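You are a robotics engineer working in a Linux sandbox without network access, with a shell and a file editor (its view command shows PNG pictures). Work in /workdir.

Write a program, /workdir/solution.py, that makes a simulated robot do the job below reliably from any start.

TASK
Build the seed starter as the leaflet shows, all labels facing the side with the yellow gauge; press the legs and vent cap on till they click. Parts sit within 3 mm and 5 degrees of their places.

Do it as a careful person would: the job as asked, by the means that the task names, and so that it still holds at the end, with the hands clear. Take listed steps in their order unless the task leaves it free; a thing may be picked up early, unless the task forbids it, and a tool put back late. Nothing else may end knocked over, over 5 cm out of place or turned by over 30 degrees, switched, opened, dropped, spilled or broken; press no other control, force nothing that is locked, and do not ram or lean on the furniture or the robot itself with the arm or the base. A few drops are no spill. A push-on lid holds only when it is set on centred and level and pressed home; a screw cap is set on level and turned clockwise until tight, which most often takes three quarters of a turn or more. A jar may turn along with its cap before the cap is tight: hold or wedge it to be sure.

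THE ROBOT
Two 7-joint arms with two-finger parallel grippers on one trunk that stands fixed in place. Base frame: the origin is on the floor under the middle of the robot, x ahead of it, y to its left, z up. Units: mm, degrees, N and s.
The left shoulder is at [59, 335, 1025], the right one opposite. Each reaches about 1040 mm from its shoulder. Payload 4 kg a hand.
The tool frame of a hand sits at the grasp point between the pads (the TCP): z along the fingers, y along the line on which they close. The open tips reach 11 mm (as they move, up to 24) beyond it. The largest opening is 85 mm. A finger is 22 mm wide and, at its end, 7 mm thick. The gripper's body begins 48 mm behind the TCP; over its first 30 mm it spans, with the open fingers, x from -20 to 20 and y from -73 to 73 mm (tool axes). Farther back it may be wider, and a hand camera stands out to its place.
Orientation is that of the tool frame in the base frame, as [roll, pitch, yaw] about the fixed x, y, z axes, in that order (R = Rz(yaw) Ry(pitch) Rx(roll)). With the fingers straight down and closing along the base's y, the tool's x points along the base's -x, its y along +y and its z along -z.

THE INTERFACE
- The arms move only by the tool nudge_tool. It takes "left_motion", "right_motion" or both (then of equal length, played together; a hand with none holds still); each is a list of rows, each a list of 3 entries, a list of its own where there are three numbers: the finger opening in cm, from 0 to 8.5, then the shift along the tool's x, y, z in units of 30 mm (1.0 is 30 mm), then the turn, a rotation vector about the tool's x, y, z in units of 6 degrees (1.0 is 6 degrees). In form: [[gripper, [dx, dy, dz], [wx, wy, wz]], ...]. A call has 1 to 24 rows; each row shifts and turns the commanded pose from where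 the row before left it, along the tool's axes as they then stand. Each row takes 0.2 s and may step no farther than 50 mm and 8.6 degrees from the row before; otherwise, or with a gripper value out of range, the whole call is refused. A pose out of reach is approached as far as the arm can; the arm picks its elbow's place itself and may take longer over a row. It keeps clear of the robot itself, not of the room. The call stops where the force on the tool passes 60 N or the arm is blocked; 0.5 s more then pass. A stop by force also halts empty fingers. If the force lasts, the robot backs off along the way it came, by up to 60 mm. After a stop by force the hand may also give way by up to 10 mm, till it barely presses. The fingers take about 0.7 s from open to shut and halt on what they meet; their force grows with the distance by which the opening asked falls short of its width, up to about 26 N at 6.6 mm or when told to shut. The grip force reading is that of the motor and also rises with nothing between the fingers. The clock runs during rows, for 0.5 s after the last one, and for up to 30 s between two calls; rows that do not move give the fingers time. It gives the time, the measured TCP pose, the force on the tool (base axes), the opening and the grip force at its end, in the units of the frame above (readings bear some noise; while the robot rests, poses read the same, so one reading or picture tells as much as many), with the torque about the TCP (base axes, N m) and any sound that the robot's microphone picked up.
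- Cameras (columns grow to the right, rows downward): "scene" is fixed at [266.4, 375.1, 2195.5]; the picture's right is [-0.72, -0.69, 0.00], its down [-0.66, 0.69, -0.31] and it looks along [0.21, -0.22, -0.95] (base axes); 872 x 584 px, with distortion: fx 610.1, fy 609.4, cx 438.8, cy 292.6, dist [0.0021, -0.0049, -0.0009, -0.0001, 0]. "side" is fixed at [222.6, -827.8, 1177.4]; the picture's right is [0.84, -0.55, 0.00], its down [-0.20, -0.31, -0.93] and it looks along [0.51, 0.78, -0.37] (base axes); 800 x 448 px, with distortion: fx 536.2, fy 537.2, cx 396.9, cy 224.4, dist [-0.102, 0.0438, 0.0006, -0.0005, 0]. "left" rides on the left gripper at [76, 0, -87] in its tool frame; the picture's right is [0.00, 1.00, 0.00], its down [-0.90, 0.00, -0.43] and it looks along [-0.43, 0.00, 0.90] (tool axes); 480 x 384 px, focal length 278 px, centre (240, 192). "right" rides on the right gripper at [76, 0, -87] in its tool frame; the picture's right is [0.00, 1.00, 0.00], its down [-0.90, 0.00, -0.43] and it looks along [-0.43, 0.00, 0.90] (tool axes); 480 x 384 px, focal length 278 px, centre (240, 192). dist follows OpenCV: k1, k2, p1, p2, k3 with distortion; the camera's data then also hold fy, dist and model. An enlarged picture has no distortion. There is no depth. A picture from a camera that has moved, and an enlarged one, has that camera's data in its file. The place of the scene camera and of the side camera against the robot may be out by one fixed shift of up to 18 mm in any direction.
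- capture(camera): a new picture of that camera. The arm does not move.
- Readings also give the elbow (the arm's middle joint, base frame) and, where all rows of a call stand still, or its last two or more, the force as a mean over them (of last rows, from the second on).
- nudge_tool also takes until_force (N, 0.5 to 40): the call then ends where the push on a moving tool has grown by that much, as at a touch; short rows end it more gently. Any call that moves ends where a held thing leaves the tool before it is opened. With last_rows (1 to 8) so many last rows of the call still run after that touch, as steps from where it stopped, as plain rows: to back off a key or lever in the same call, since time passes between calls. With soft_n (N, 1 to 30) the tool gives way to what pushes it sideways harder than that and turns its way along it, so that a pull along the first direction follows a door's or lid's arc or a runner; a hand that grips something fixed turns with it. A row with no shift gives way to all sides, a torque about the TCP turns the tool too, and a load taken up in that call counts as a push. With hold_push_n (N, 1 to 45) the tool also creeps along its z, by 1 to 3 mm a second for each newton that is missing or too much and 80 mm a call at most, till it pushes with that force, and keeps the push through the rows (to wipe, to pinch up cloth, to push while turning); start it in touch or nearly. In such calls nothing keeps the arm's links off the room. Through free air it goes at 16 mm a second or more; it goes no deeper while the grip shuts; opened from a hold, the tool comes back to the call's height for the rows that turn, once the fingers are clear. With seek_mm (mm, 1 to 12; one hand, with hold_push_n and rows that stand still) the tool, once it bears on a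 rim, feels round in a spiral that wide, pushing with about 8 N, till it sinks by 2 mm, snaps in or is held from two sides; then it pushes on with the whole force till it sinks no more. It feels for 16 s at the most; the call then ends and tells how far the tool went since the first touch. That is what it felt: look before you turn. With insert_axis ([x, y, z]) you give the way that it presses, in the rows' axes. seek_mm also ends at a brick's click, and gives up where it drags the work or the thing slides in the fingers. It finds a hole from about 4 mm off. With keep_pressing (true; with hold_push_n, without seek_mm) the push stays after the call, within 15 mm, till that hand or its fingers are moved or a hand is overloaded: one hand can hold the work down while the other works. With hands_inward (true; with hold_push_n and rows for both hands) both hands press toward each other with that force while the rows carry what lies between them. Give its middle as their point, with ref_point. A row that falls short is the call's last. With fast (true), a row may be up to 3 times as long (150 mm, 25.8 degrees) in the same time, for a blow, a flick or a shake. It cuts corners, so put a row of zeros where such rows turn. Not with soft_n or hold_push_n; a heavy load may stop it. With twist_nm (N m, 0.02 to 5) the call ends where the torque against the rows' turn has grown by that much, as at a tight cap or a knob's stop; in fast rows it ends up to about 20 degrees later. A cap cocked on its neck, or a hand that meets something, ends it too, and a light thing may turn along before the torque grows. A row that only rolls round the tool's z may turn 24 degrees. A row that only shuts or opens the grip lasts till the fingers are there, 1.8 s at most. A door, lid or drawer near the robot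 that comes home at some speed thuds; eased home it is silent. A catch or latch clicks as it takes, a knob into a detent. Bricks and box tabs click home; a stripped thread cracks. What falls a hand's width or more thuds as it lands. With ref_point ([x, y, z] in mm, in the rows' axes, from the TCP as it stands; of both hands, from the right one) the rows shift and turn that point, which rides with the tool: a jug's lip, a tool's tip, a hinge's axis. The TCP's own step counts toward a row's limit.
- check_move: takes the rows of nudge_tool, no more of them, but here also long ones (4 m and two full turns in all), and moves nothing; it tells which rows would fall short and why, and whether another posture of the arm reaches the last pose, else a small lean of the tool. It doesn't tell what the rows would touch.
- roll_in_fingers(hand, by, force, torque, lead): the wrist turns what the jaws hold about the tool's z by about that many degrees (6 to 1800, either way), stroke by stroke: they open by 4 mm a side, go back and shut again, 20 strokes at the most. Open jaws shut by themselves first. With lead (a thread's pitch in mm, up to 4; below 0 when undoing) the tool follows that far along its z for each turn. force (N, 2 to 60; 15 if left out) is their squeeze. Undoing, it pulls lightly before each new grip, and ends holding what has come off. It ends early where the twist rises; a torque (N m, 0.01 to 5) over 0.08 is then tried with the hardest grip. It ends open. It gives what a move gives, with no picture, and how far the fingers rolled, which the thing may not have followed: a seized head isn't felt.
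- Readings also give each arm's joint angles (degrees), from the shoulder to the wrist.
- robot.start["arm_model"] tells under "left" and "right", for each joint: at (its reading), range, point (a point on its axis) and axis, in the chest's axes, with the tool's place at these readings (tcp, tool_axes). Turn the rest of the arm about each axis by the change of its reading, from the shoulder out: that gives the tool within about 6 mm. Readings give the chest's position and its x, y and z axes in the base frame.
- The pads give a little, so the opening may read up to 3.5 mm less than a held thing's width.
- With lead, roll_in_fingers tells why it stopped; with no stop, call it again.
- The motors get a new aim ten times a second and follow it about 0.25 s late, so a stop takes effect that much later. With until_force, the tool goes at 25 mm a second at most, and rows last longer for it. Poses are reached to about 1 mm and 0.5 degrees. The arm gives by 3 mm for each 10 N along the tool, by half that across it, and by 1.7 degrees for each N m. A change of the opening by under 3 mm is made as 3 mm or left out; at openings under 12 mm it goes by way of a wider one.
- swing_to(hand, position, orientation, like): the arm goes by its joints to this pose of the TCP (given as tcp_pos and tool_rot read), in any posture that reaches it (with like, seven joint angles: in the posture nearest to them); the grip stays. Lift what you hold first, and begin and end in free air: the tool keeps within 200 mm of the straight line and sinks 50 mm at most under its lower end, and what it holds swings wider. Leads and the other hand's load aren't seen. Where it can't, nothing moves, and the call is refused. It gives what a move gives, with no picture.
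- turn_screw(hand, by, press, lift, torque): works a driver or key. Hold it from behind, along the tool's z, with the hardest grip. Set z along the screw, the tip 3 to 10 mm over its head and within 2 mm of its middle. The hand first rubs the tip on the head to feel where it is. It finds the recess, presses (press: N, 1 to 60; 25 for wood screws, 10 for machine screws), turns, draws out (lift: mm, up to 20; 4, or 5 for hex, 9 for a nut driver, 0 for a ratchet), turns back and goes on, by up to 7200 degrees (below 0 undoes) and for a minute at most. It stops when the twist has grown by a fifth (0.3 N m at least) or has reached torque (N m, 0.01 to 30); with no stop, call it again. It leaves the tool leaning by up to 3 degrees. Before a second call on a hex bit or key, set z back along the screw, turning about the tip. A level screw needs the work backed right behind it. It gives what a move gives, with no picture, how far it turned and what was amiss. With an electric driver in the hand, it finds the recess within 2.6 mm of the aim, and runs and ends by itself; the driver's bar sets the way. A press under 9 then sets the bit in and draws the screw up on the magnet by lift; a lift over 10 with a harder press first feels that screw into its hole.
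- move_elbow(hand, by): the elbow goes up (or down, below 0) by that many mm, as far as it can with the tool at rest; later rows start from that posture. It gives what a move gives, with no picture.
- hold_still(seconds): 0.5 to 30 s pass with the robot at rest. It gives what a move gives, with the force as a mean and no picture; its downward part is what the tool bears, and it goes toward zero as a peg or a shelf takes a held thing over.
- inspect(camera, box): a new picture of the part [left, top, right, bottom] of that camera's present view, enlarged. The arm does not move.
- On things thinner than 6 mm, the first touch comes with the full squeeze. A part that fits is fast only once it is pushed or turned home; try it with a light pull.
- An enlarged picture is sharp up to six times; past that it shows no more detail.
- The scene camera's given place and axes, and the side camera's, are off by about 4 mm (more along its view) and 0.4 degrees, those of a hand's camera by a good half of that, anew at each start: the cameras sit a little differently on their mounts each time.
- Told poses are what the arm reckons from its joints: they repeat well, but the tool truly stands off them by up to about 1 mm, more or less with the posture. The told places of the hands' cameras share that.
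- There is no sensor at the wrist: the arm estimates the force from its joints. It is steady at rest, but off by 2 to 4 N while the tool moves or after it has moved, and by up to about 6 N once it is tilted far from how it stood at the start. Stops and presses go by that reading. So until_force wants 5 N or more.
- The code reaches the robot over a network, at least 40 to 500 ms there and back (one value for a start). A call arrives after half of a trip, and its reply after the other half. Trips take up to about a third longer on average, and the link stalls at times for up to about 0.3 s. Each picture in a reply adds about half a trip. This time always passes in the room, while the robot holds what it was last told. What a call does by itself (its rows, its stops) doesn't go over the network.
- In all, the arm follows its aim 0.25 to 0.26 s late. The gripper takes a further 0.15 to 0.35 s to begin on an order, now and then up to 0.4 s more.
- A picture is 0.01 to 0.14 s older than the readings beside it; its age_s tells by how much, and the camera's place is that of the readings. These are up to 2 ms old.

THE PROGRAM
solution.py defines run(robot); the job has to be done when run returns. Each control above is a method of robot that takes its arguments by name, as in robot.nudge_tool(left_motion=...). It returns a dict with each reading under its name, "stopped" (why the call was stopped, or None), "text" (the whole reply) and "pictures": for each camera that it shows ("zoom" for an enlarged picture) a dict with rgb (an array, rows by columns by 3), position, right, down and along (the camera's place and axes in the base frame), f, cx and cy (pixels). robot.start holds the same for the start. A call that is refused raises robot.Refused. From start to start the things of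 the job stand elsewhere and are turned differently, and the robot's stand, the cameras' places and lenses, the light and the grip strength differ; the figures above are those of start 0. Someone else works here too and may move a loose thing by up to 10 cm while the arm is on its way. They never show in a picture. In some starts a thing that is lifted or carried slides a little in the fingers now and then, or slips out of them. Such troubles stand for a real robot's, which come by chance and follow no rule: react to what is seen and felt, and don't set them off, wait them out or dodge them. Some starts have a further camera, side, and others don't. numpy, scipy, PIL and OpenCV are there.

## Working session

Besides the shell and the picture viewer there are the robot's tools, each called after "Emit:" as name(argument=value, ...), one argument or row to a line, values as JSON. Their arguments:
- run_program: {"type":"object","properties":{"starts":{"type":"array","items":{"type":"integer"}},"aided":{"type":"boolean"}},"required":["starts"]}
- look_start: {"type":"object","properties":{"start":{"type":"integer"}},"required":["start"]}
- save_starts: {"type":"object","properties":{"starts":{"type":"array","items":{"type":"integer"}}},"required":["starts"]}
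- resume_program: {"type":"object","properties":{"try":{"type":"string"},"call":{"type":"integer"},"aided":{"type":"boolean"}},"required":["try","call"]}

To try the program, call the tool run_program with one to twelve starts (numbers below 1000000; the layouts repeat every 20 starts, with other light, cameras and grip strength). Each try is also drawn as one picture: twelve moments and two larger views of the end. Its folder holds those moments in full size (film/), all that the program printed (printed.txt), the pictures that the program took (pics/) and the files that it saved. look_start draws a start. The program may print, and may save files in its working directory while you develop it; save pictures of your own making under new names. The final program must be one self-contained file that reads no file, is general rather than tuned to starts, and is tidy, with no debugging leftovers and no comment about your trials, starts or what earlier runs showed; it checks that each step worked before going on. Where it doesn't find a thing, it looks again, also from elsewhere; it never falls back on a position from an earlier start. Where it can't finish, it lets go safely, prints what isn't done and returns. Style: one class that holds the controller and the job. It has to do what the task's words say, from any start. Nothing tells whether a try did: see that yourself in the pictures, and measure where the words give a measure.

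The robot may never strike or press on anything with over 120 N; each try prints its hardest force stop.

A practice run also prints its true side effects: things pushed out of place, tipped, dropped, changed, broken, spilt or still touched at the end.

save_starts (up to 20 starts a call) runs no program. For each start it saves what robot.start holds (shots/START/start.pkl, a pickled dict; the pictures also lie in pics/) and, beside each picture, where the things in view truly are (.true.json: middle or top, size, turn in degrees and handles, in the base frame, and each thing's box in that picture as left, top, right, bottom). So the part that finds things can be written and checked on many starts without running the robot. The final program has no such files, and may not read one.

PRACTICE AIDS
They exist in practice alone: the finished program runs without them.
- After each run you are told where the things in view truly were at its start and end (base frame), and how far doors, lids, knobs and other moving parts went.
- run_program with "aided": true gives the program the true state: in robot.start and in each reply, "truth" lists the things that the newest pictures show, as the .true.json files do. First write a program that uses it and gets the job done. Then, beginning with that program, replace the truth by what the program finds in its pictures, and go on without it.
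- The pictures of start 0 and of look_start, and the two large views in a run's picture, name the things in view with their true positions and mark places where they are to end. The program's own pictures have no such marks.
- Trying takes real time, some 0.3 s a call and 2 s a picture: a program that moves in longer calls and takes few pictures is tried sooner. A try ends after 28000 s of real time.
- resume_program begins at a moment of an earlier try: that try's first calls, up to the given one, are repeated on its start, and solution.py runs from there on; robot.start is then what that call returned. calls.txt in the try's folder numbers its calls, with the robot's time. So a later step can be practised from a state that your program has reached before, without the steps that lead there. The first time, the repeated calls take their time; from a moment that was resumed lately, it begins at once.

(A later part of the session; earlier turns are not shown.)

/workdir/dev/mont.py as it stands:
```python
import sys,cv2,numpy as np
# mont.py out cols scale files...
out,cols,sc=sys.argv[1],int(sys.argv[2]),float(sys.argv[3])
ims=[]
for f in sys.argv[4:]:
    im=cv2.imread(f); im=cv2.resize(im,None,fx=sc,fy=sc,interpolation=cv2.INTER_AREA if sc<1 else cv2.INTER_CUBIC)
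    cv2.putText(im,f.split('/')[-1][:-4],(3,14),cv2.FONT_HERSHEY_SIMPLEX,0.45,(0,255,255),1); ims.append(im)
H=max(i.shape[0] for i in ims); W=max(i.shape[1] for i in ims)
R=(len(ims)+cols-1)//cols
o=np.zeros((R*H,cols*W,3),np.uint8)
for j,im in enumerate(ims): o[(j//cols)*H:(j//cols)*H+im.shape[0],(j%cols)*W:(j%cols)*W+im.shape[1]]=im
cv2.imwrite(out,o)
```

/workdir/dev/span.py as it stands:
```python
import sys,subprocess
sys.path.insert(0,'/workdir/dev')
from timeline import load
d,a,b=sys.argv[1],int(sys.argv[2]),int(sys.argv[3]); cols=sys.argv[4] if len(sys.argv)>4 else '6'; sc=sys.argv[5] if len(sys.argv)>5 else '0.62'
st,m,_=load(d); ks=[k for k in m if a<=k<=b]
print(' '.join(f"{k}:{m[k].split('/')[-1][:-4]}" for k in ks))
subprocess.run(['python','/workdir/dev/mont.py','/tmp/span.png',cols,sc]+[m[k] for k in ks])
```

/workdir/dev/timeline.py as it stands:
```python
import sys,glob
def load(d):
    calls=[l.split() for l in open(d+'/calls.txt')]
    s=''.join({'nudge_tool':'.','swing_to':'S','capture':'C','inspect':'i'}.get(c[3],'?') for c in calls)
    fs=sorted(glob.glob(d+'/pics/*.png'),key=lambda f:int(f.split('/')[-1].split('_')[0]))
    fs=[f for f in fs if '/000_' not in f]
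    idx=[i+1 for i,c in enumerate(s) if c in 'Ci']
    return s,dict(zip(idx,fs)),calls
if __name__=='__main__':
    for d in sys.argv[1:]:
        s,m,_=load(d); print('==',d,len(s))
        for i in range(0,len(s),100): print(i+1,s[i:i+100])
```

View /tmp/span.png

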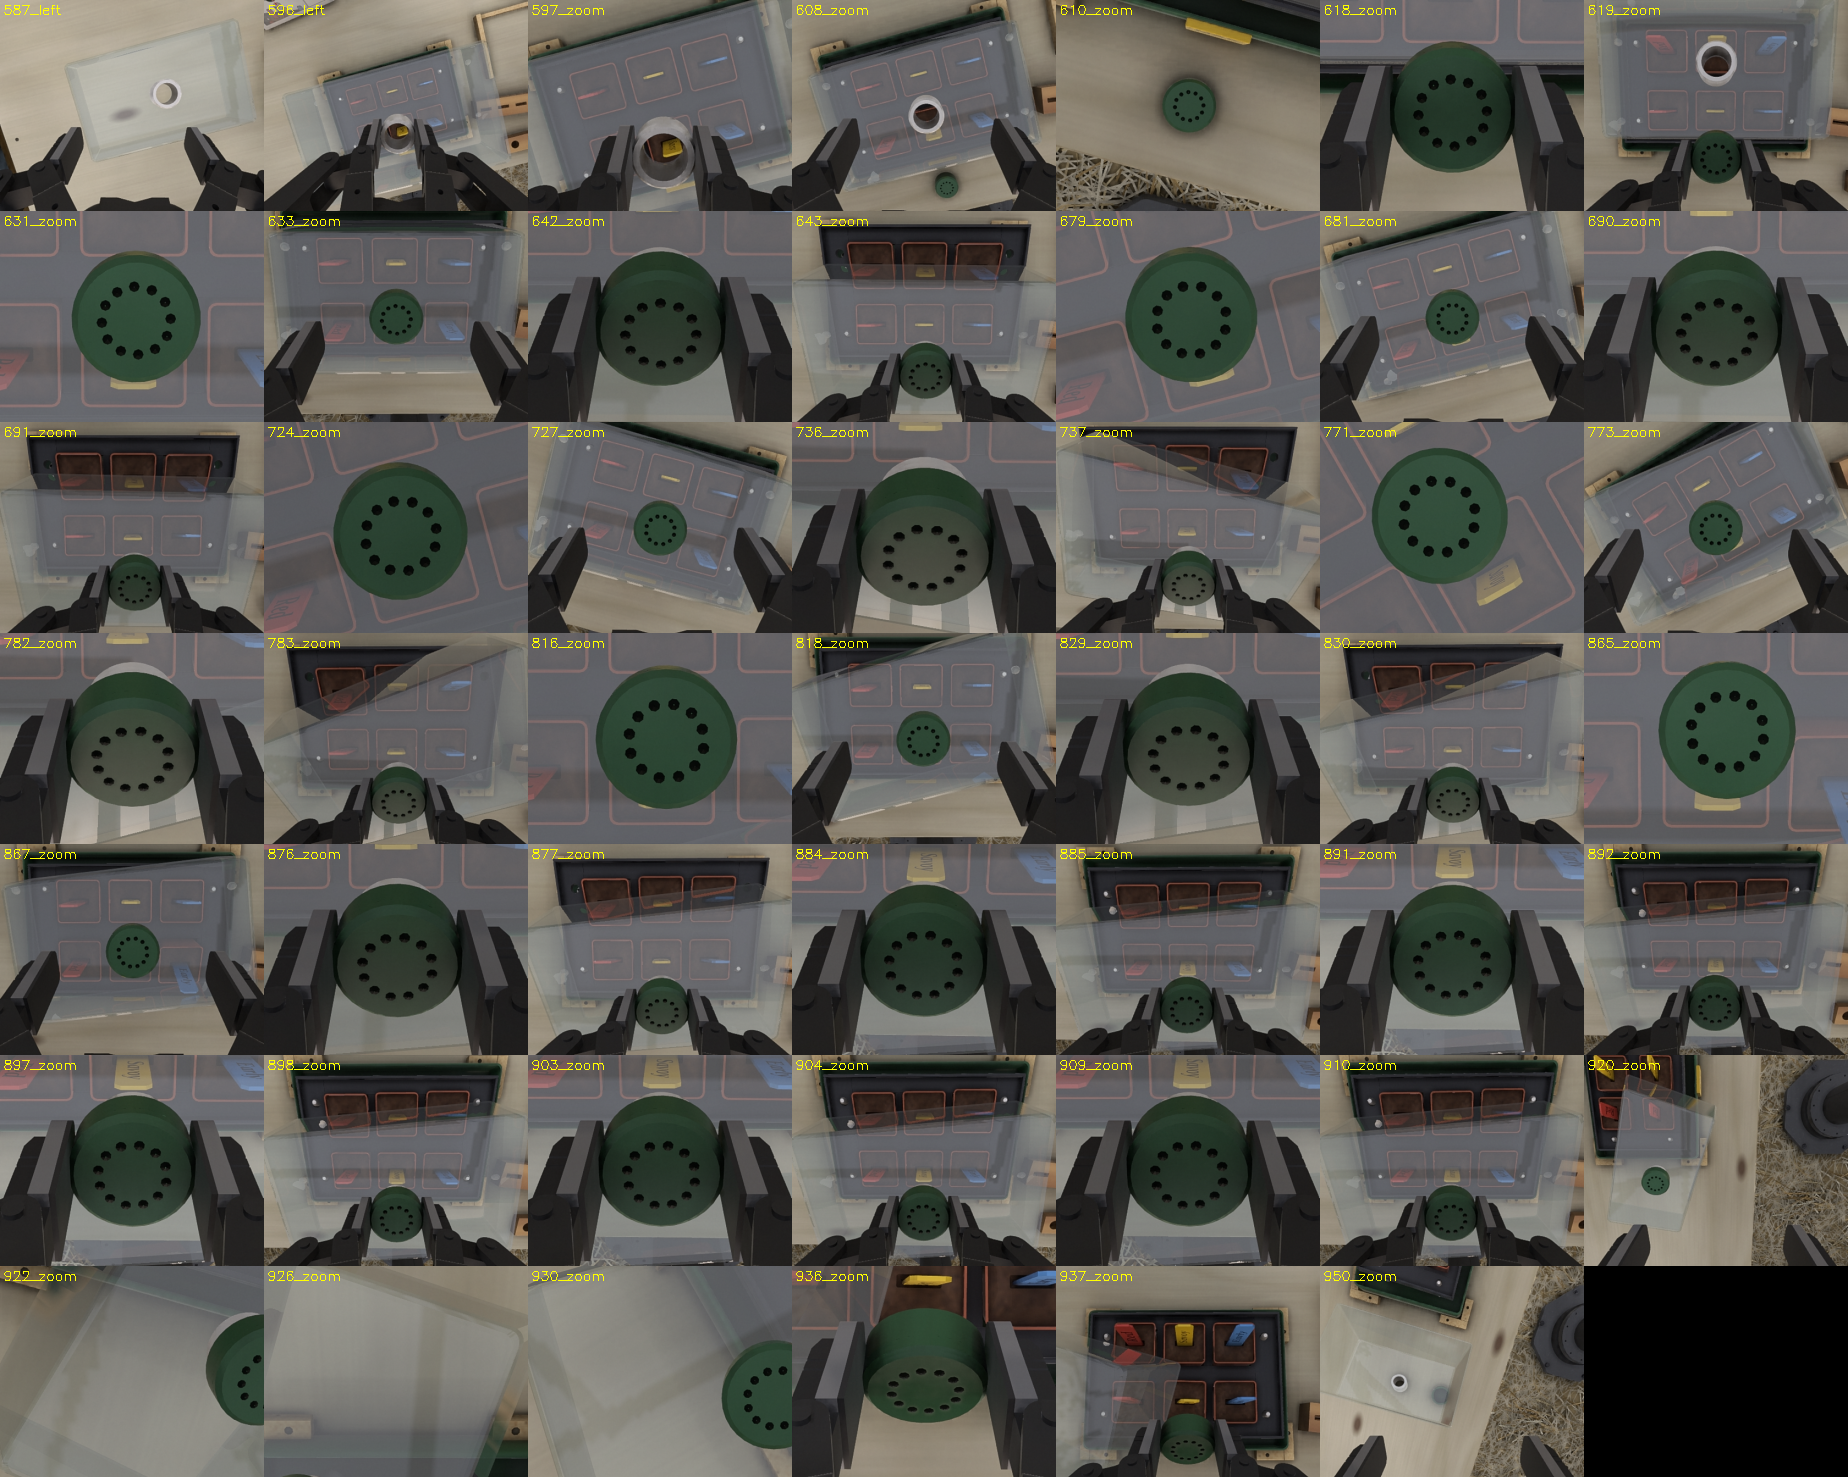

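```bash
cd /workdir && python dev/span.py runs/044_start99 370 560 8 0.48; sed -n '402,475p' runs/044_start99/calls.txt | awk '{printf "%s:%s%s ", $1,$2,($4=="nudge_tool"?"":$4); for(i=5;i<=NF;i++) printf "%s ",$i}'
```

```text
376:421_zoom 378:424_zoom 380:426_zoom 385:431_zoom 391:438_zoom 399:446_zoom 400:447_zoom 406:453_zoom 408:455_zoom 417:465_zoom 418:466_zoom 423:471_zoom 424:472_zoom 429:477_zoom 430:478_zoom 435:483_zoom 436:484_zoom 443:491_zoom 444:492_zoom 450:499_zoom 456:505_zoom 464:513_zoom 465:514_zoom 470:519_zoom 471:520_zoom 476:525_zoom 477:526_zoom 482:531_zoom 483:532_zoom 488:538_zoom 489:539_zoom 494:544_zoom 495:545_zoom 503:553_zoom 512:562_zoom 520:570_zoom 521:571_zoom 526:577_zoom 527:578_zoom 532:583_zoom 533:584_zoom 538:589_zoom 539:590_zoom 544:595_zoom 545:596_zoom 550:601_zoom 551:602_zoom 558:609_zoom
402:841.2 403:842.5 404:843.7 405:845.5 406:845.7inspect 407:849.0 408:849.1inspect 409:850.1 410:851.8 411:853.0 412:853.8 413:856.5 414:857.7 415:859.5 416:863.0 417:863.2inspect 418:863.4inspect 419:865.0 420:867.7 421:868.7 422:870.2 423:870.4inspect 424:870.6inspect 425:872.3 426:874.9 427:876.0 428:877.5 429:877.7inspect 430:877.9inspect 431:880.2 432:883.0 433:883.9 434:885.4 435:885.6inspect 436:885.8inspect 437:887.6 438:888.5 439:891.9 440:893.1 441:894.7 442:896.4 443:896.6inspect 444:896.8inspect 445:899.4 446:904.1 447:906.1 448:907.3 449:909.3 450:909.5inspect 451:910.7 452:915.1swing_to 453:920.6 454:922.5 455:923.3 456:923.5inspect 457:924.5 458:926.1 459:927.2 460:929.8 461:931.2 462:933.1 463:936.0 464:936.2inspect 465:936.4inspect 466:937.8 467:940.6 468:941.5 469:942.8 470:942.9inspect 471:943.2inspect 472:944.6 473:947.2 474:948.2 475:949.4 
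```

View /tmp/span.png

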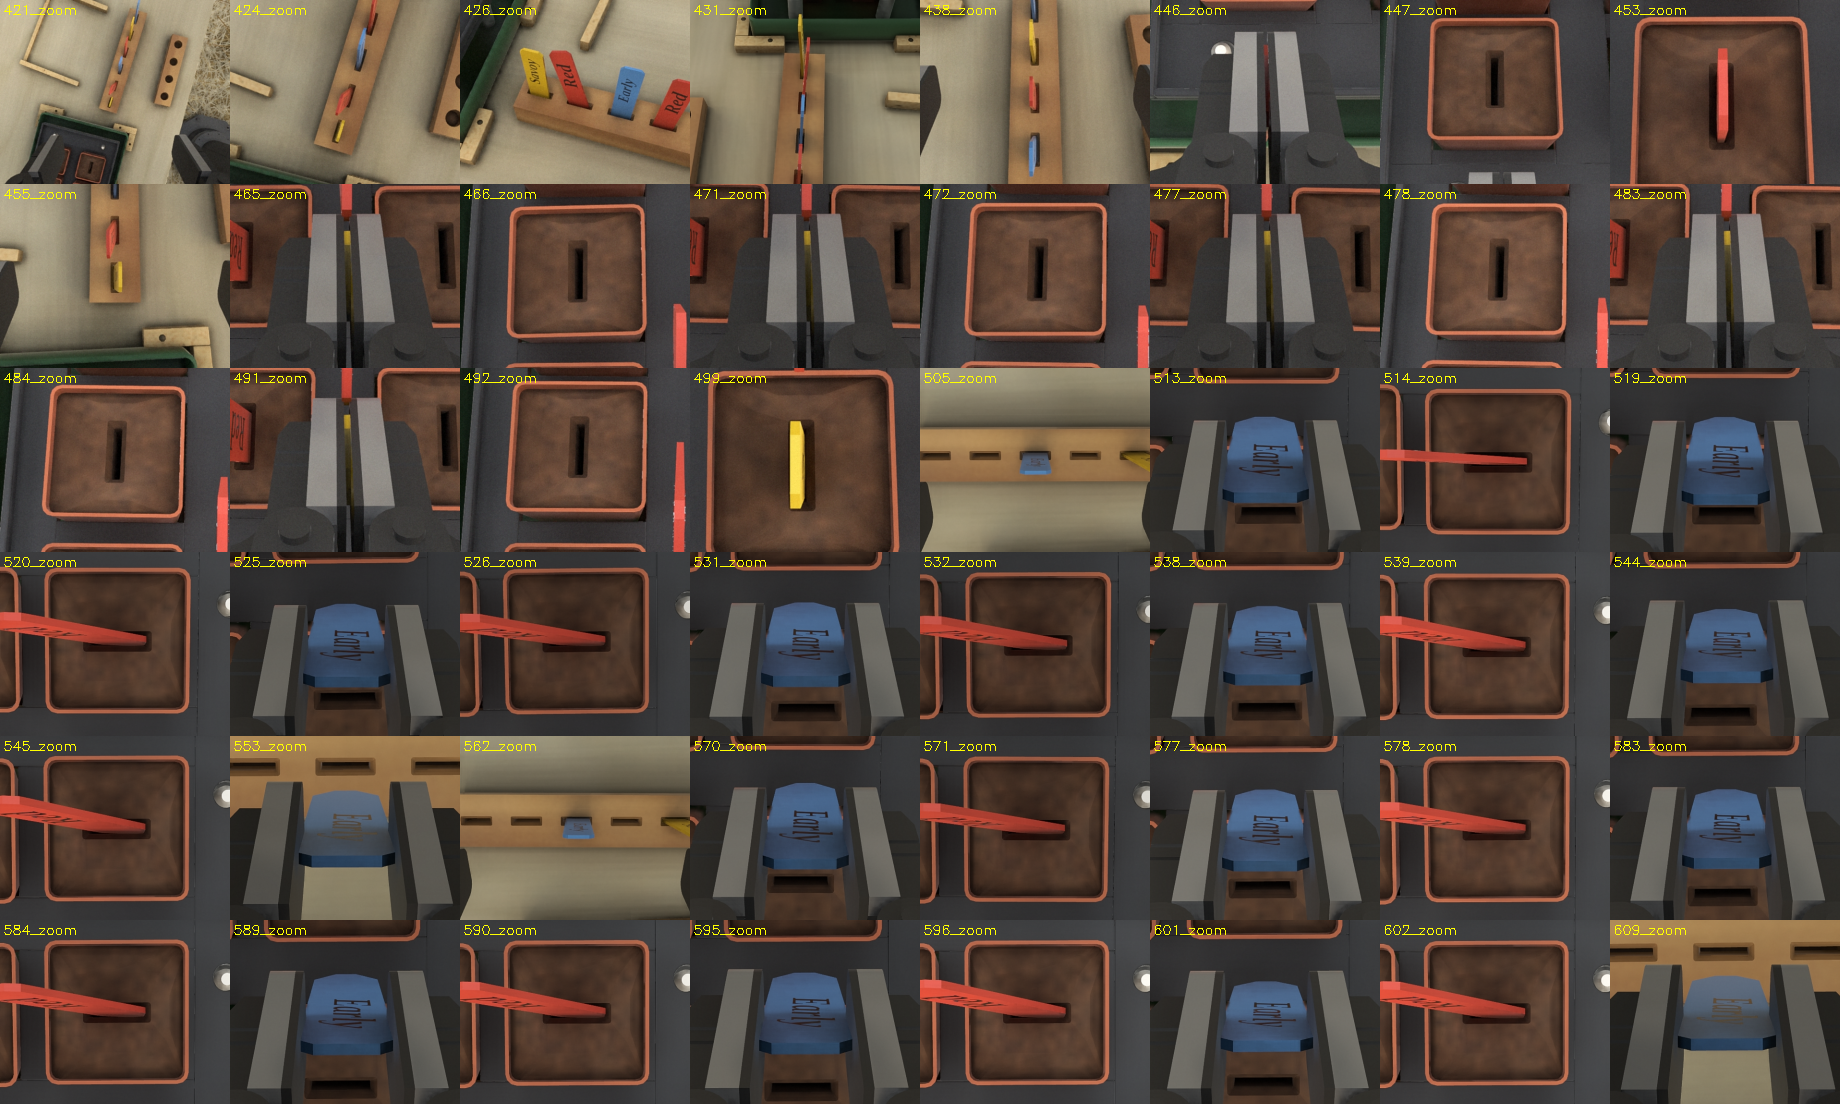

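```bash
cd /workdir && python dev/span.py runs/044_start95 478 565 7 0.55
```

```text
478:529_zoom 480:531_zoom 492:543_zoom 494:545_zoom 496:547_zoom 499:550_zoom 502:553_scene 503:554_zoom 504:555_zoom 505:556_zoom 506:557_zoom 509:560_zoom 511:562_zoom 513:564_zoom 515:566_zoom 517:568_zoom 519:570_zoom 521:572_zoom 523:574_zoom 525:576_zoom 527:578_zoom 530:582_zoom 533:585_zoom 535:587_zoom 537:589_zoom 539:591_zoom 541:593_zoom 545:597_zoom 550:602_zoom 556:609_zoom 558:611_zoom 561:614_zoom 563:616_zoom 565:618_zoom
```

View /tmp/span.png

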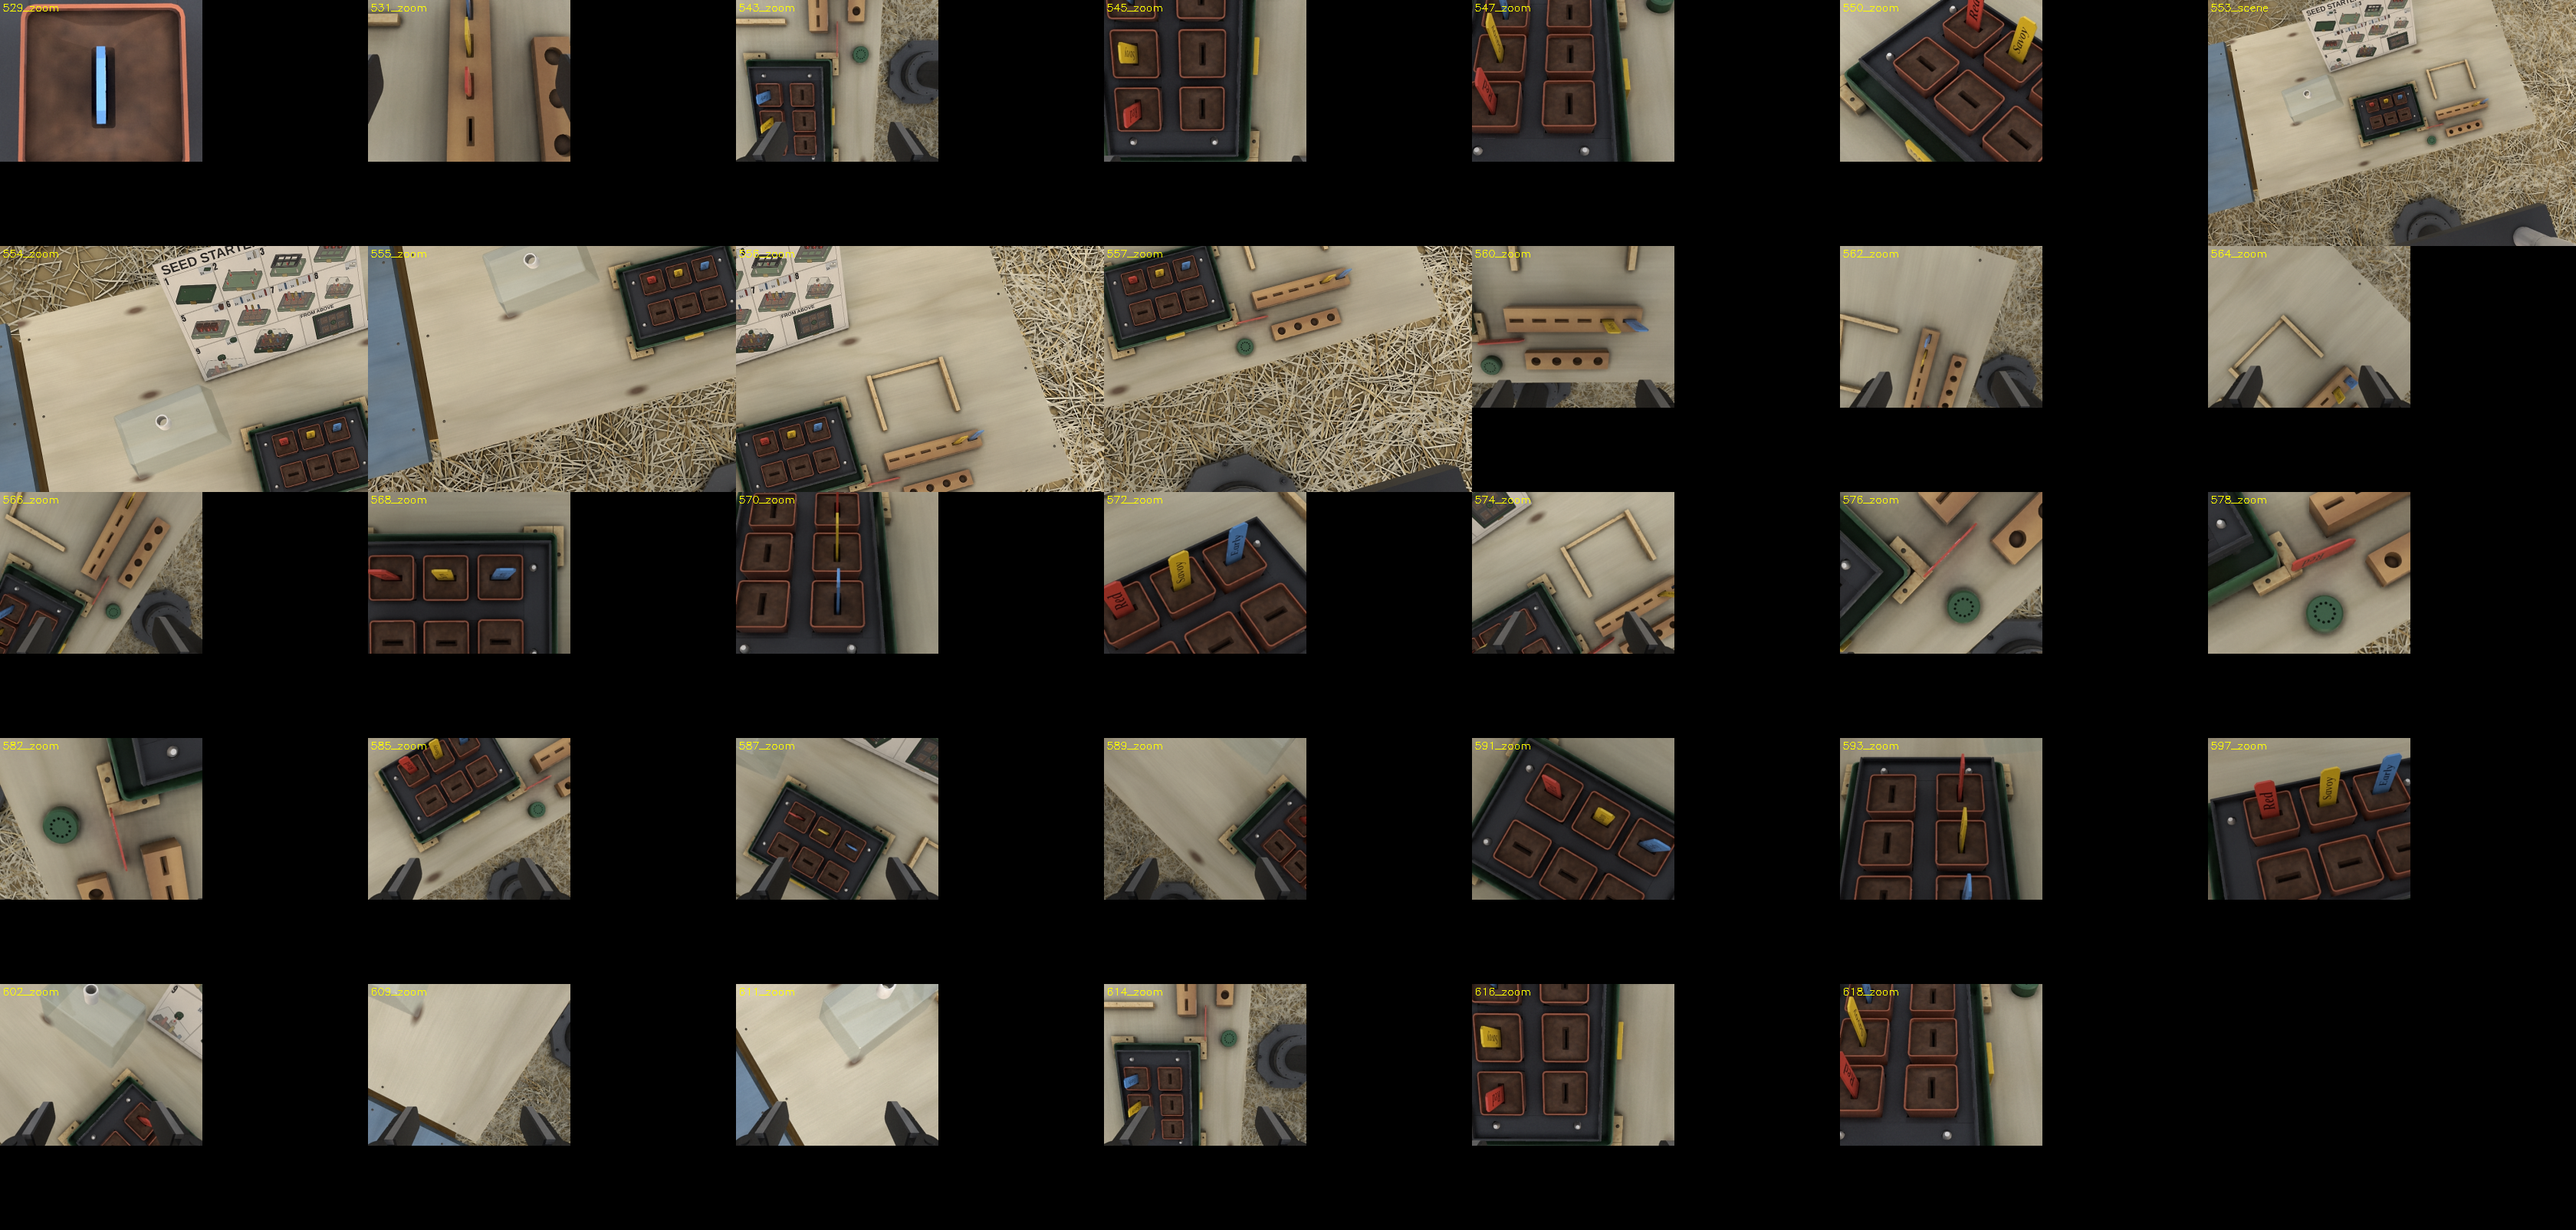

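Emit:
save_starts(
  starts=[95,96,99],
)

```text
shots/95: start.pkl, pics/000_scene.true.json, pics/000_right.true.json, pics/000_left.true.json, pics/000_side.true.json
shots/96: start.pkl, pics/000_scene.true.json, pics/000_right.true.json, pics/000_left.true.json, pics/000_side.true.json
shots/99: start.pkl, pics/000_scene.true.json, pics/000_right.true.json, pics/000_left.true.json, pics/000_side.true.json
```

```bash
cd /workdir && sed -n 1,16p src/20_parts.py && sed -n 34,292p src/20_parts.py && sed -n 140,269p src/40_vision.py
```

```text
# ----------------------------------------------------------------------------------- the kit

# Weights on the logarithms of red, green and blue that rise by 1 or more on entering a thing.
BLUISH = (-5, -5, 10)
WHITISH = (-3.5, -3.5, 10)
GREENISH = (-5, 5, 0)
REDDISH = (5, -5, 0)
YELLOWISH = (0, 5, -5)
WOODEN = (4, 0, -4)
GLASSY = (-20, 0, 20)
SLATY = (0, -7, 7)
LIGHT = (1.5, 1.5, 1.5)
DARK = (-1.5, -1.5, -1.5)

PEG_PLACES = list(product((50, -50), (-102, 102)))
POT_PLACES = list(product((36, -36), (60, 0, -60)))     # the back row, then the front row

def spread_of(kind):
    """How far a first sighting may be out, in three shifts and three turns."""
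    if kind in LABEL_ORDER:
        return 2, 2, 0.5, 1.5, 2, 2
    return {"deck": (5, 5, 2, 4, 4, 3), "dome": (10, 10, 0.7, 0.2, 0.2, 4),
            "pot": (5, 5, 0.7, 0.3, 0.3, 8),
            "leg": (4, 4, 0.5, 0.5, 0.5, 8)}.get(kind, (5, 5, 0.7, 0.3, 0.3, 3))


def edge(rings, tints, within=(), beyond=(), facing=0):
    """A convex piece whose outline shows, inside and outside those of its sister pieces."""
    return Record(points=np.vstack(rings), tints=np.array(tints, np.float32).T,
                  within=within, beyond=beyond, facing=facing)


def shape(edges, boxes, turns=2):
    """`turns` is the order of the symmetry about z, 0 for a round part."""
    boxes = np.array(boxes, float)
    return Record(edges=edges, boxes=boxes, turns=turns,
                  points=np.vstack([piece.points for piece in edges]),
                  corners=np.array([skin([each], 500) for each in boxes]), skin=skin(boxes, 14),
                  height=boxes[:, 5].max())


def deck_edges():
    edges = [edge([oblong(79.7, 120.6, 0), oblong(79.7, 120.6, 13)], [BLUISH, SLATY])]
    through = -np.array([BLUISH, SLATY])
    for place in POT_PLACES:
        first = len(edges)
        edges += [edge([oblong(24.3, 24.3, 3, centre=place)], through, within=[first + 1]),
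                  edge([oblong(24.3, 24.3, 6.6, centre=place)], through, within=[first])]
    return edges


def peg_edge(place):
    return edge([ring(4, 4.5, place), ring(4, 11.6, place), ring(2.85, 13.6, place)], [REDDISH])


def label_shape(tints):
    plate = [oblong(1.1, half, z) for half, z in ((2.5, 0), (9, 10), (9, 77), (6, 80))]
    return shape([edge(plate, tints)], [box(1.1, 9, 0, 80)])


SHAPES = {
    "tray": shape(
        [edge([oblong(97.2, 137.2, 30, 8), oblong(90, 130, 1, 8)], [GREENISH])]
        + [peg_edge(place) for place in PEG_PLACES],
        walls(97.2, 137.2, 4, 0, 30) + [box(93, 133, 0, 3), box(5, 22, 0, 30, (-100, 0))]
        + [box(halves[0], halves[1], 0, 12, (x * centre[0], y * centre[1]))
           for x, y in product((-1, 1), repeat=2)
           for halves, centre in (((8, 26), (102, 124)), ((26, 8), (84, 142)))]),
    "peg": shape([peg_edge((0, 0))], [box(4, 4, 0, 13)], 0),
    "leg": shape(
        [edge([ring(8, 0), ring(8, 40)], [WHITISH, REDDISH], beyond=[1]),
         edge([ring(4, 40), ring(4, 46.8), ring(2.25, 50)], [WHITISH, REDDISH], beyond=[0]),
         edge([ring(2.25, 50)], 2 * np.array([LIGHT, DARK]), within=[0], facing=1),
         edge([ring(4, 40), ring(4, 46.8)], 2 * np.array([LIGHT, DARK]), within=[0], facing=1)],
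        [box(8, 8, 0, 40), box(4, 4, 40, 50)], 0),
    "deck": shape(
        deck_edges(),
        walls(79.5, 120.5, 2.5, 0, 13) + [box(12, 120, 0, DECK_PLATE)]
        + [box(9, 120, 0, DECK_PLATE, (x, 0)) for x in (-69, 69)]
        + [box(79, half, 0, DECK_PLATE, (0, side * y))
           for side in (-1, 1) for half, y in ((6, 30), (18, 102))]),
    "pins": shape([edge([ring(2.4, 10, place)], 2 * np.array([LIGHT])) for place in PEG_PLACES],
                  [box(54, 106, 0, 10)]),
    "pot": shape(
        [edge([oblong(19.2, 19.2, 0, 3.5), oblong(25, 25, 61, 3.5)], [REDDISH]),
         edge([oblong(23.7, 23.7, 61, 2.3)], [(-3, 0, 0)], facing=1),
         edge([oblong(1.6, 9.5, 56)], [DARK], facing=1)],
        [box(22, 22, 0, 30), box(25, 25, 30, 61)]),
    "red label": label_shape([REDDISH]),
    "yellow label": label_shape([YELLOWISH]),
    "blue label": label_shape([BLUISH]),
    "dome": shape(
        [edge([oblong(75, 116, 0, 4), oblong(60.3, 102, 82.5, 5.4)], [GLASSY], beyond=[1]),
         edge([ring(15, 84), ring(15, 107.5), ring(13.6, 108.7)], [(20, -20, 0), LIGHT]),
         edge([ring(10.9, 108.7)], [DARK], facing=1),
         edge([oblong(60.3, 102, 82.5, 5.4)], [GLASSY], beyond=[1], facing=1)],
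        [box(75, 116, 0, 30), box(70, 111, 30, 60), box(64, 106, 60, 85),
         box(15, 15, 85, CHIMNEY_TOP)]),
    "cap": shape(
        [edge([ring(19, 0), ring(19, 14), ring(17, 16)], [GREENISH])], [box(19, 19, 0, 16)], 0),
    "rack": shape(
        [edge([oblong(19.8, 114, 0), oblong(19.8, 114, 26)], [WOODEN])]
        + [edge([oblong(3.5, 11.8, 26, centre=(0, y))], [DARK], facing=1) for y in RACK_PLACES],
        [box(20, 114, 0, 26)]),
    "block": shape(
        [edge([oblong(18, 80, 0), oblong(18, 80, 14.5)], [WOODEN])]
        + [edge([ring(8.5, 14.5, (0, y))], [DARK], facing=1) for y in (-60, -20, 20, 60)],
        [box(18, 80, 0, 14.5)]),
    # The wide open pads in the tool's frame; the boxes are the fingers behind them.
    "pads": shape(
        [edge([oblong(half, 3.2, z, centre=(0, y))
               for half, z in ((8.3, 10.9), (11.2, 6.9), (11.2, -26))], [DARK, REDDISH, BLUISH])
         for y in (-46, 46)], [box(12, 4, -40, -1, (0, y)) for y in (-51, 51)]),
}


def part(kind, pose, loose=True, exact=False, slot=None, stray=False, score=1.0):
    """A known thing; `slot` is its place in the rack and a `stray` was found out of its order."""
    return Record(kind=kind, pose=pose, loose=loose, exact=exact, slot=slot, stray=stray,
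                  score=score)


def middle_of(thing):
    return carried(thing.pose, (0, 0, SHAPES[thing.kind].height / 2))


def on_edge(thing):
    return thing.kind in LABEL_ORDER and abs(thing.pose[2, 1]) > 0.5


# Red against green, blue against both, and lightness, all relative to the table; with spreads.
MATERIALS = {
    "table": ((0.02, -0.03, -0.15), (0.06, 0.07, 0.45)),
    "wood": ((0.19, -0.29, -0.35), (0.06, 0.08, 0.35)),
    "clay": ((0.44, -0.35, -0.7), (0.08, 0.08, 0.4)),
    "soil": ((0.22, -0.15, -0.95), (0.05, 0.05, 0.3)),
    "green": ((-0.41, 0.11, -0.75), (0.1, 0.06, 0.4)),
    "slate": ((-0.08, 0.25, -0.85), (0.05, 0.06, 0.25)),
    "white": ((-0.05, 0.15, 0.1), (0.04, 0.045, 0.35)),
    "red": ((0.72, -0.48, -0.73), (0.12, 0.08, 0.35)),
    "yellow": ((0.15, -1.0, -0.48), (0.08, 0.2, 0.35)),
    "blue": ((-0.3, 0.57, -0.39), (0.1, 0.1, 0.35)),
}
MADE_OF = {"tray": "green", "cap": "green", "deck": "slate", "pot": "clay", "rack": "wood",
           "block": "wood", "leg": "white", "peg": "white", "dome": "white",
           **{kind: kind.split()[0] for kind in LABEL_ORDER}}
COUNTS = {"tray": 1, "deck": 1, "dome": 1, "block": 1, "rack": 1, "pot": 6, "cap": 1, "leg": 4,
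          **dict.fromkeys(LABEL_ORDER, 2)}


@lru_cache(maxsize=None)
def patches(kind):
    """Equal patches on a part's hull: places about its middle, normals and materials."""
    model, chance = SHAPES[kind], np.random.default_rng(0)
    hull = ConvexHull(model.points)
    corners = model.points[hull.simplices]
    areas = np.linalg.norm(np.cross(*np.moveaxis(corners[:, 1:] - corners[:, :1], 1, 0)), axis=1)
    faces = chance.choice(len(areas), 4000, p=areas / areas.sum())
    points = (corners[faces] * chance.dirichlet((1, 1, 1), 4000)[..., None]).sum(1)
    solid = ((points[:, None, :2] > model.boxes[:, :2] - 1)
             & (points[:, None, :2] < model.boxes[:, 3:5] + 1)).all(-1).any(1)
    chosen, apart = [], np.where(solid, np.inf, 0)
    for _ in range(160):
        chosen.append(apart.argmax())
        spot = np.c_[points, 4 * hull.equations[faces, :3]]
        apart = np.minimum(apart, np.linalg.norm(spot - spot[chosen[-1]], axis=1))
    normals = hull.equations[faces[chosen], :3]
    return Record(points=points[chosen] - (0, 0, model.height / 2), normals=normals,
                  soil=((kind == "pot") & (normals[:, 2] > 0.9)).astype(int))


def sight(colour, heights, plan, holes=(), period=180, least=0.55, sure=0.5):
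    """How a loose thing shows from above: `colour` tests tints relative to the table's."""
    return Record(colour=colour, heights=heights, plan=plan, holes=holes,
                  period=period, least=least, sure=sure)


def is_green(red, blue, light):
    return red < -0.25


def is_wood(red, blue, light):
    return (blue < -0.15) & (red > 0.07) & (light > -0.85)


def is_glassy(red, blue, light):
    return (blue - red > 0.06) & (red < -0.015) & (red > -0.2) & (light > -0.5)


SIGHTS = {
    "tray": sight(is_green, (0, 28), [oblong(93, 133, 0)]),
    "deck": sight(lambda red, blue, light: (blue > 0.1) & (light < -0.6) & (red > -0.25),
                  (16,), [oblong(79, 120, 0)], [oblong(23, 23, 0, centre=at) for at in POT_PLACES]),
    "dome": sight(is_glassy, (15, 85), [oblong(62, 103, 0)], least=0.35, sure=0.2),
    "block": sight(is_wood, (0, 14), [oblong(18, 80, 0)], least=0.4, sure=0.55),
    "rack": sight(is_wood, (0, 26), [oblong(18, 111, 0)], least=0.4, sure=0.3),
    "pot": sight(lambda red, blue, light: (red > 0.12) & (light < -0.55),
                 (0, 30, 61), [oblong(21, 21, 0)], period=90, sure=0.35),
    "cap": sight(is_green, (0, 16), [ring(18, 0)], period=1, sure=0.6),
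    "leg": sight(lambda red, blue, light: (blue > 0.05) & (abs(red) < 0.15) & (light > -0.6),
                 (8,), [oblong(8, 20, 0, centre=(0, -5)), oblong(4, 5, 0, centre=(0, 20))],
                 period=360, least=0.4, sure=0.66),
}

# --------------------------------------------------------------------------------- the robot

HANDS = {"left": 1, "right": -1}
UPPER_ARM, FOREARM, HAND_LENGTH = 420.8, 314.4, 309.6
CAMERA_MOUNT = pose_at((75.85, 0, -87.2), (0, -25.47, 0)) @ pose_at(turn=(0, 0, 90))
LONGEST_SPAN = 728.0
TABLE_GUESS = 740.0
CELL, GRID = 5.0, 360
UP = np.array([0, 0, 1.0])
LEANS = (-45, -30, -15, 0, 10, 20, 30, 38, 45)


def cells(points):
    """Columns and rows of points in a plan of the table."""
    return np.clip(points[:, :2] / CELL + (0, GRID / 2), 0, GRID - 1).round().astype(np.int32)


def other_hand(hand):
    return "left" if hand == "right" else "right"


def tip_reach(opening):
    """How far the finger tips stand out past the tool point."""
    return np.sqrt(57.15 ** 2 - (opening / 2 - 4.9) ** 2) - 32.3


def finger_boxes(opening):
    gap, tip = opening / 2, tip_reach(opening)
    return np.array([box(half_x, wide / 2, tip - back, tip - front, (0, side * (gap + wide / 2)))
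                     for side in (-1, 1)
                     for half_x, wide, front, back in ((11, 7, 0, 7), (11, 13, 7, 37),
                                                       (18, 21, 35, 50), (18, 37, 41, 58))])


def body_boxes(opening):
    tip = tip_reach(opening)
    return np.array([box(20, 56 + opening / 4, tip - 72, tip - 56),
                     box(20, 64 + opening / 7, -102, tip - 72), box(40, 40, -230, -85),
                     box(10, 18, -130, -78, (-48, 0)), box(31, 16, -130, -80, (69, 0)),
                     box(22, 46, -175, -125, (60, 0))])


def hand_screens(tool, opening):
    """The parts of a hand that show in its own camera."""
    palm = body_boxes(opening)[:2]
    palm[0, 5] = -48
    return [(tool, finger_boxes(opening)), (tool, palm)]


@lru_cache(maxsize=None)
def hand_points(opening):
    """Points on the fingers and on the rest of the hand."""
    fingers = finger_boxes(opening)
    slim = fingers[:, 3] < 15
    return skin(fingers[slim], 3.5), skin(np.vstack([fingers[~slim], body_boxes(opening)]), 12)


def grasp(point, heading, lean, width, cost=0.0, frame=np.eye(4), flat=False):
    """Pads whose lowest corners are level with a point and that cover the line above it.

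    On a `flat` thing they go on down from there till they touch what it lies on.
    """
    side = np.sign(lean) or 1
    back = side * 11 * max(1 - abs(lean) / 45, 0)
    corner = carried(upright(point, heading), (-back, 0, 0))
    tool = tool_pose(corner, heading, lean) @ pose_at((side * 11, 0, -tip_reach(width)))
    return Record(tool=frame @ tool, width=width, lean=lean, flat=flat,
                  pivot=frame @ upright(np.add(point, (0, 0, 0 if flat else 8)), heading),
                  cost=cost + (lean / (40 if lean > 0 else 20)) ** 2)


        """Offsets of the edges next to the outline, where inner and outer colour mix evenly."""
        across = np.arange(-cut.half, cut.half + 1)
        rows = np.arange(len(cut.strength))
        nearness = np.exp(-0.5 * (across / window) ** 2) * (abs(across) <= cut.half - 4)
        peak = (np.sqrt(cut.strength) * nearness).argmax(1)
        peak = np.clip(peak, 4, 2 * cut.half - 4)
        patch = cut.colours[rows[:, None], peak[:, None] + np.arange(-3, 4)]
        change = patch[:, 0] - patch[:, -1]
        steps = np.maximum((-np.diff(patch, axis=1) * change[:, None]).sum(-1), 0) ** 2 + 1e-6
        offsets = across[peak] + steps @ np.arange(-2.5, 3) / steps.sum(1)
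        return offsets, np.clip(cut.strength[rows, peak], 0, 1)

    def fit(self, pictures, kind, guess, spread, pivot=None, screens=()):
        """The pose of a thing from its outlines, with the share of them that really show.

        `spread` tells how far the guess may be out: three shifts and three turns about the
        axes of `pivot`, which are by default the base's, through the thing's middle.
        """
        spread = np.array(spread, float)
        if pivot is None:
            pivot = upright(carried(guess, (0, 0, SHAPES[kind].height / 2)))
        hold = inverse(pivot) @ guess
        size = np.linalg.norm(carried(hold, SHAPES[kind].points), axis=1).max()
        reach = 2 * np.hypot(spread[:3].max(), size * np.radians(spread[3:].max()))
        draws = np.random.default_rng(0).normal(size=(1500, 6))
        change, score = np.zeros(6), 0.0
        for stage, share in enumerate((1, 0.5, 0.2, 0.1, 0.05, 0, 0, 0)):
            here = pivot @ pose_at(change[:3], change[3:])
            cuts = [self.profiles(picture, kind, here @ hold, here, screens,
                                  max(reach * share, 1.5)) for picture in pictures]
            cuts = [cut for cut in cuts if cut]
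            if not cuts:
                return guess, 0.0
            if stage < 3:
                trials = np.vstack([np.zeros(6), draws * spread * share])
                merit = sum(self.support(cut, trials, reach * share / 12) for cut in cuts)
                merit = merit / len(cuts) - 0.008 * (((change + trials) / spread) ** 2).sum(1)
                change = change + trials[merit.argmax()]
                continue
            found = [self.edge_places(cut, max(reach * share, 0.5) * cut.scale + 1.5)
                     for cut in cuts]
            offsets, weights = (np.concatenate(each) for each in zip(*found))
            slopes = np.vstack([cut.slopes for cut in cuts])
            noise = np.concatenate([np.full(len(cut.slopes), 0.4 + 0.08 * cut.scale)
                                    for cut in cuts])
            step = np.zeros(6)
            for slack in (4, 2, 1, 1):
                miss = (offsets - slopes @ step) / noise
                trust = 0.25 * weights ** 2 / (1 + (miss / slack) ** 2) / noise ** 2
                step = np.linalg.solve(slopes.T * trust @ slopes + np.diag(spread ** -2.0),
                                       slopes.T * trust @ offsets - change / spread ** 2)
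            change = change + step
            score = ((weights > 0.3) & (abs(miss) < 2.5)).sum() / max(len(miss), 25)
        return pivot @ pose_at(change[:3], change[3:]) @ hold, float(score)

    @staticmethod
    def support(cut, trials, blur):
        """Mean edge strength under the outline for each trial change of the pose."""
        width = 2 * int(blur * cut.scale) + 1
        strength = cv2.dilate(np.tanh(cut.strength).astype(np.float32), np.ones((1, width)))
        strength = cv2.blur(strength, (width, 1))
        index = np.clip(np.rint(cut.slopes @ trials.T).astype(int) + cut.half, 0, 2 * cut.half)
        return np.take_along_axis(strength, index, 1).mean(0)

    # --------------------------------------------------------------------- finding loose things

    def top_view(self, pictures, area, height):
        """The pictures laid out on a level plane, at 2 mm a cell; NaN where none shows it."""
        grid = np.stack(np.meshgrid(np.arange(area[0], area[2], 2.0),
                                    np.arange(area[1], area[3], 2.0), [height]), -1)[:, :, 0]
        colours = np.full(grid.shape, np.nan, np.float32)
        for picture in pictures:
            pixels, depth = self.project(picture, grid)
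            seen = ((pixels > 1) & (pixels < np.array(picture.rgb.shape[1::-1]) - 2)).all(-1)
            blur = picture.focal[0] / np.median(depth) * 0.8
            smooth = Record(rgb=cv2.GaussianBlur(picture.rgb, (0, 0), blur))
            colours[seen] = self.sample(smooth, pixels)[seen]
        return np.log(colours + 8)

    @staticmethod
    def table_colour(logs):
        """The commonest light colour of a top view."""
        logs = logs[np.isfinite(logs[..., 0])]
        light = logs.mean(1)
        return np.median(logs[light > np.percentile(light, 70) - 0.25], axis=0)

    def spot(self, pictures, area, kinds):
        """Likely poses of things of these kinds in an area of the table, best first."""
        views = {height: self.top_view(pictures, area, self.table + height)
                 for height in {0}.union(*(SIGHTS[kind].heights for kind in kinds))}
        if np.isfinite(views[0]).sum() < 3000:
            return {kind: [] for kind in kinds}
        table = self.table_colour(views[0])
        spots = {}
        for kind in kinds:
            mask = np.ones(views[0].shape[:2], np.float32)
            for height in SIGHTS[kind].heights:
                red, green, blue = np.moveaxis(views[height] - table, -1, 0)
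                mask *= SIGHTS[kind].colour(red - green, blue - (red + green) / 2,
                                            (red + green + blue) / 3)
            spots[kind] = [(area[0] + 2 * column, area[1] + 2 * row, yaw)
                           for row, column, yaw in self.matches(mask, kind)]
        return spots

    @staticmethod
    def matches(mask, kind):
        """Cells and yaws at which a thing's plan fills the mask and its surroundings do not."""
        look = SIGHTS[kind]
        radius = max(np.linalg.norm(plan, axis=1).max() for plan in look.plan)
        half = int(radius / 2) + 6
        yaws = np.arange(0, look.period, 6 if radius > 60 else 15)
        best, best_yaw = np.full(mask.shape, -1, np.float32), np.zeros(mask.shape)
        for yaw in yaws:
            stencil = np.zeros((2 * half + 1, 2 * half + 1), np.float32)
            for plans, value in ((look.plan, 1), (look.holes, 0)):
                for plan in plans:
                    corners = (carried(upright((0, 0, 0), yaw), plan)[:, :2] / 2 + half) * 16
                    cv2.fillConvexPoly(stencil, corners.astype(np.int32), value, shift=4)
            around = (cv2.dilate(stencil, np.ones((9, 9))) - cv2.dilate(stencil, np.ones((3, 3))))
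            match = cv2.filter2D(mask, -1, stencil / stencil.sum() - 0.8 * around / around.sum(),
                                 borderType=cv2.BORDER_CONSTANT)
            best_yaw[match > best] = yaw
            best = np.maximum(best, match)
        found = []
        while best.max() > look.least and len(found) < COUNTS[kind] + 3:
            row, column = np.unravel_index(best.argmax(), best.shape)
            found.append((row, column, best_yaw[row, column]))
            cv2.circle(best, (int(column), int(row)), int(radius * 0.35), -1, -1)
        return found
```

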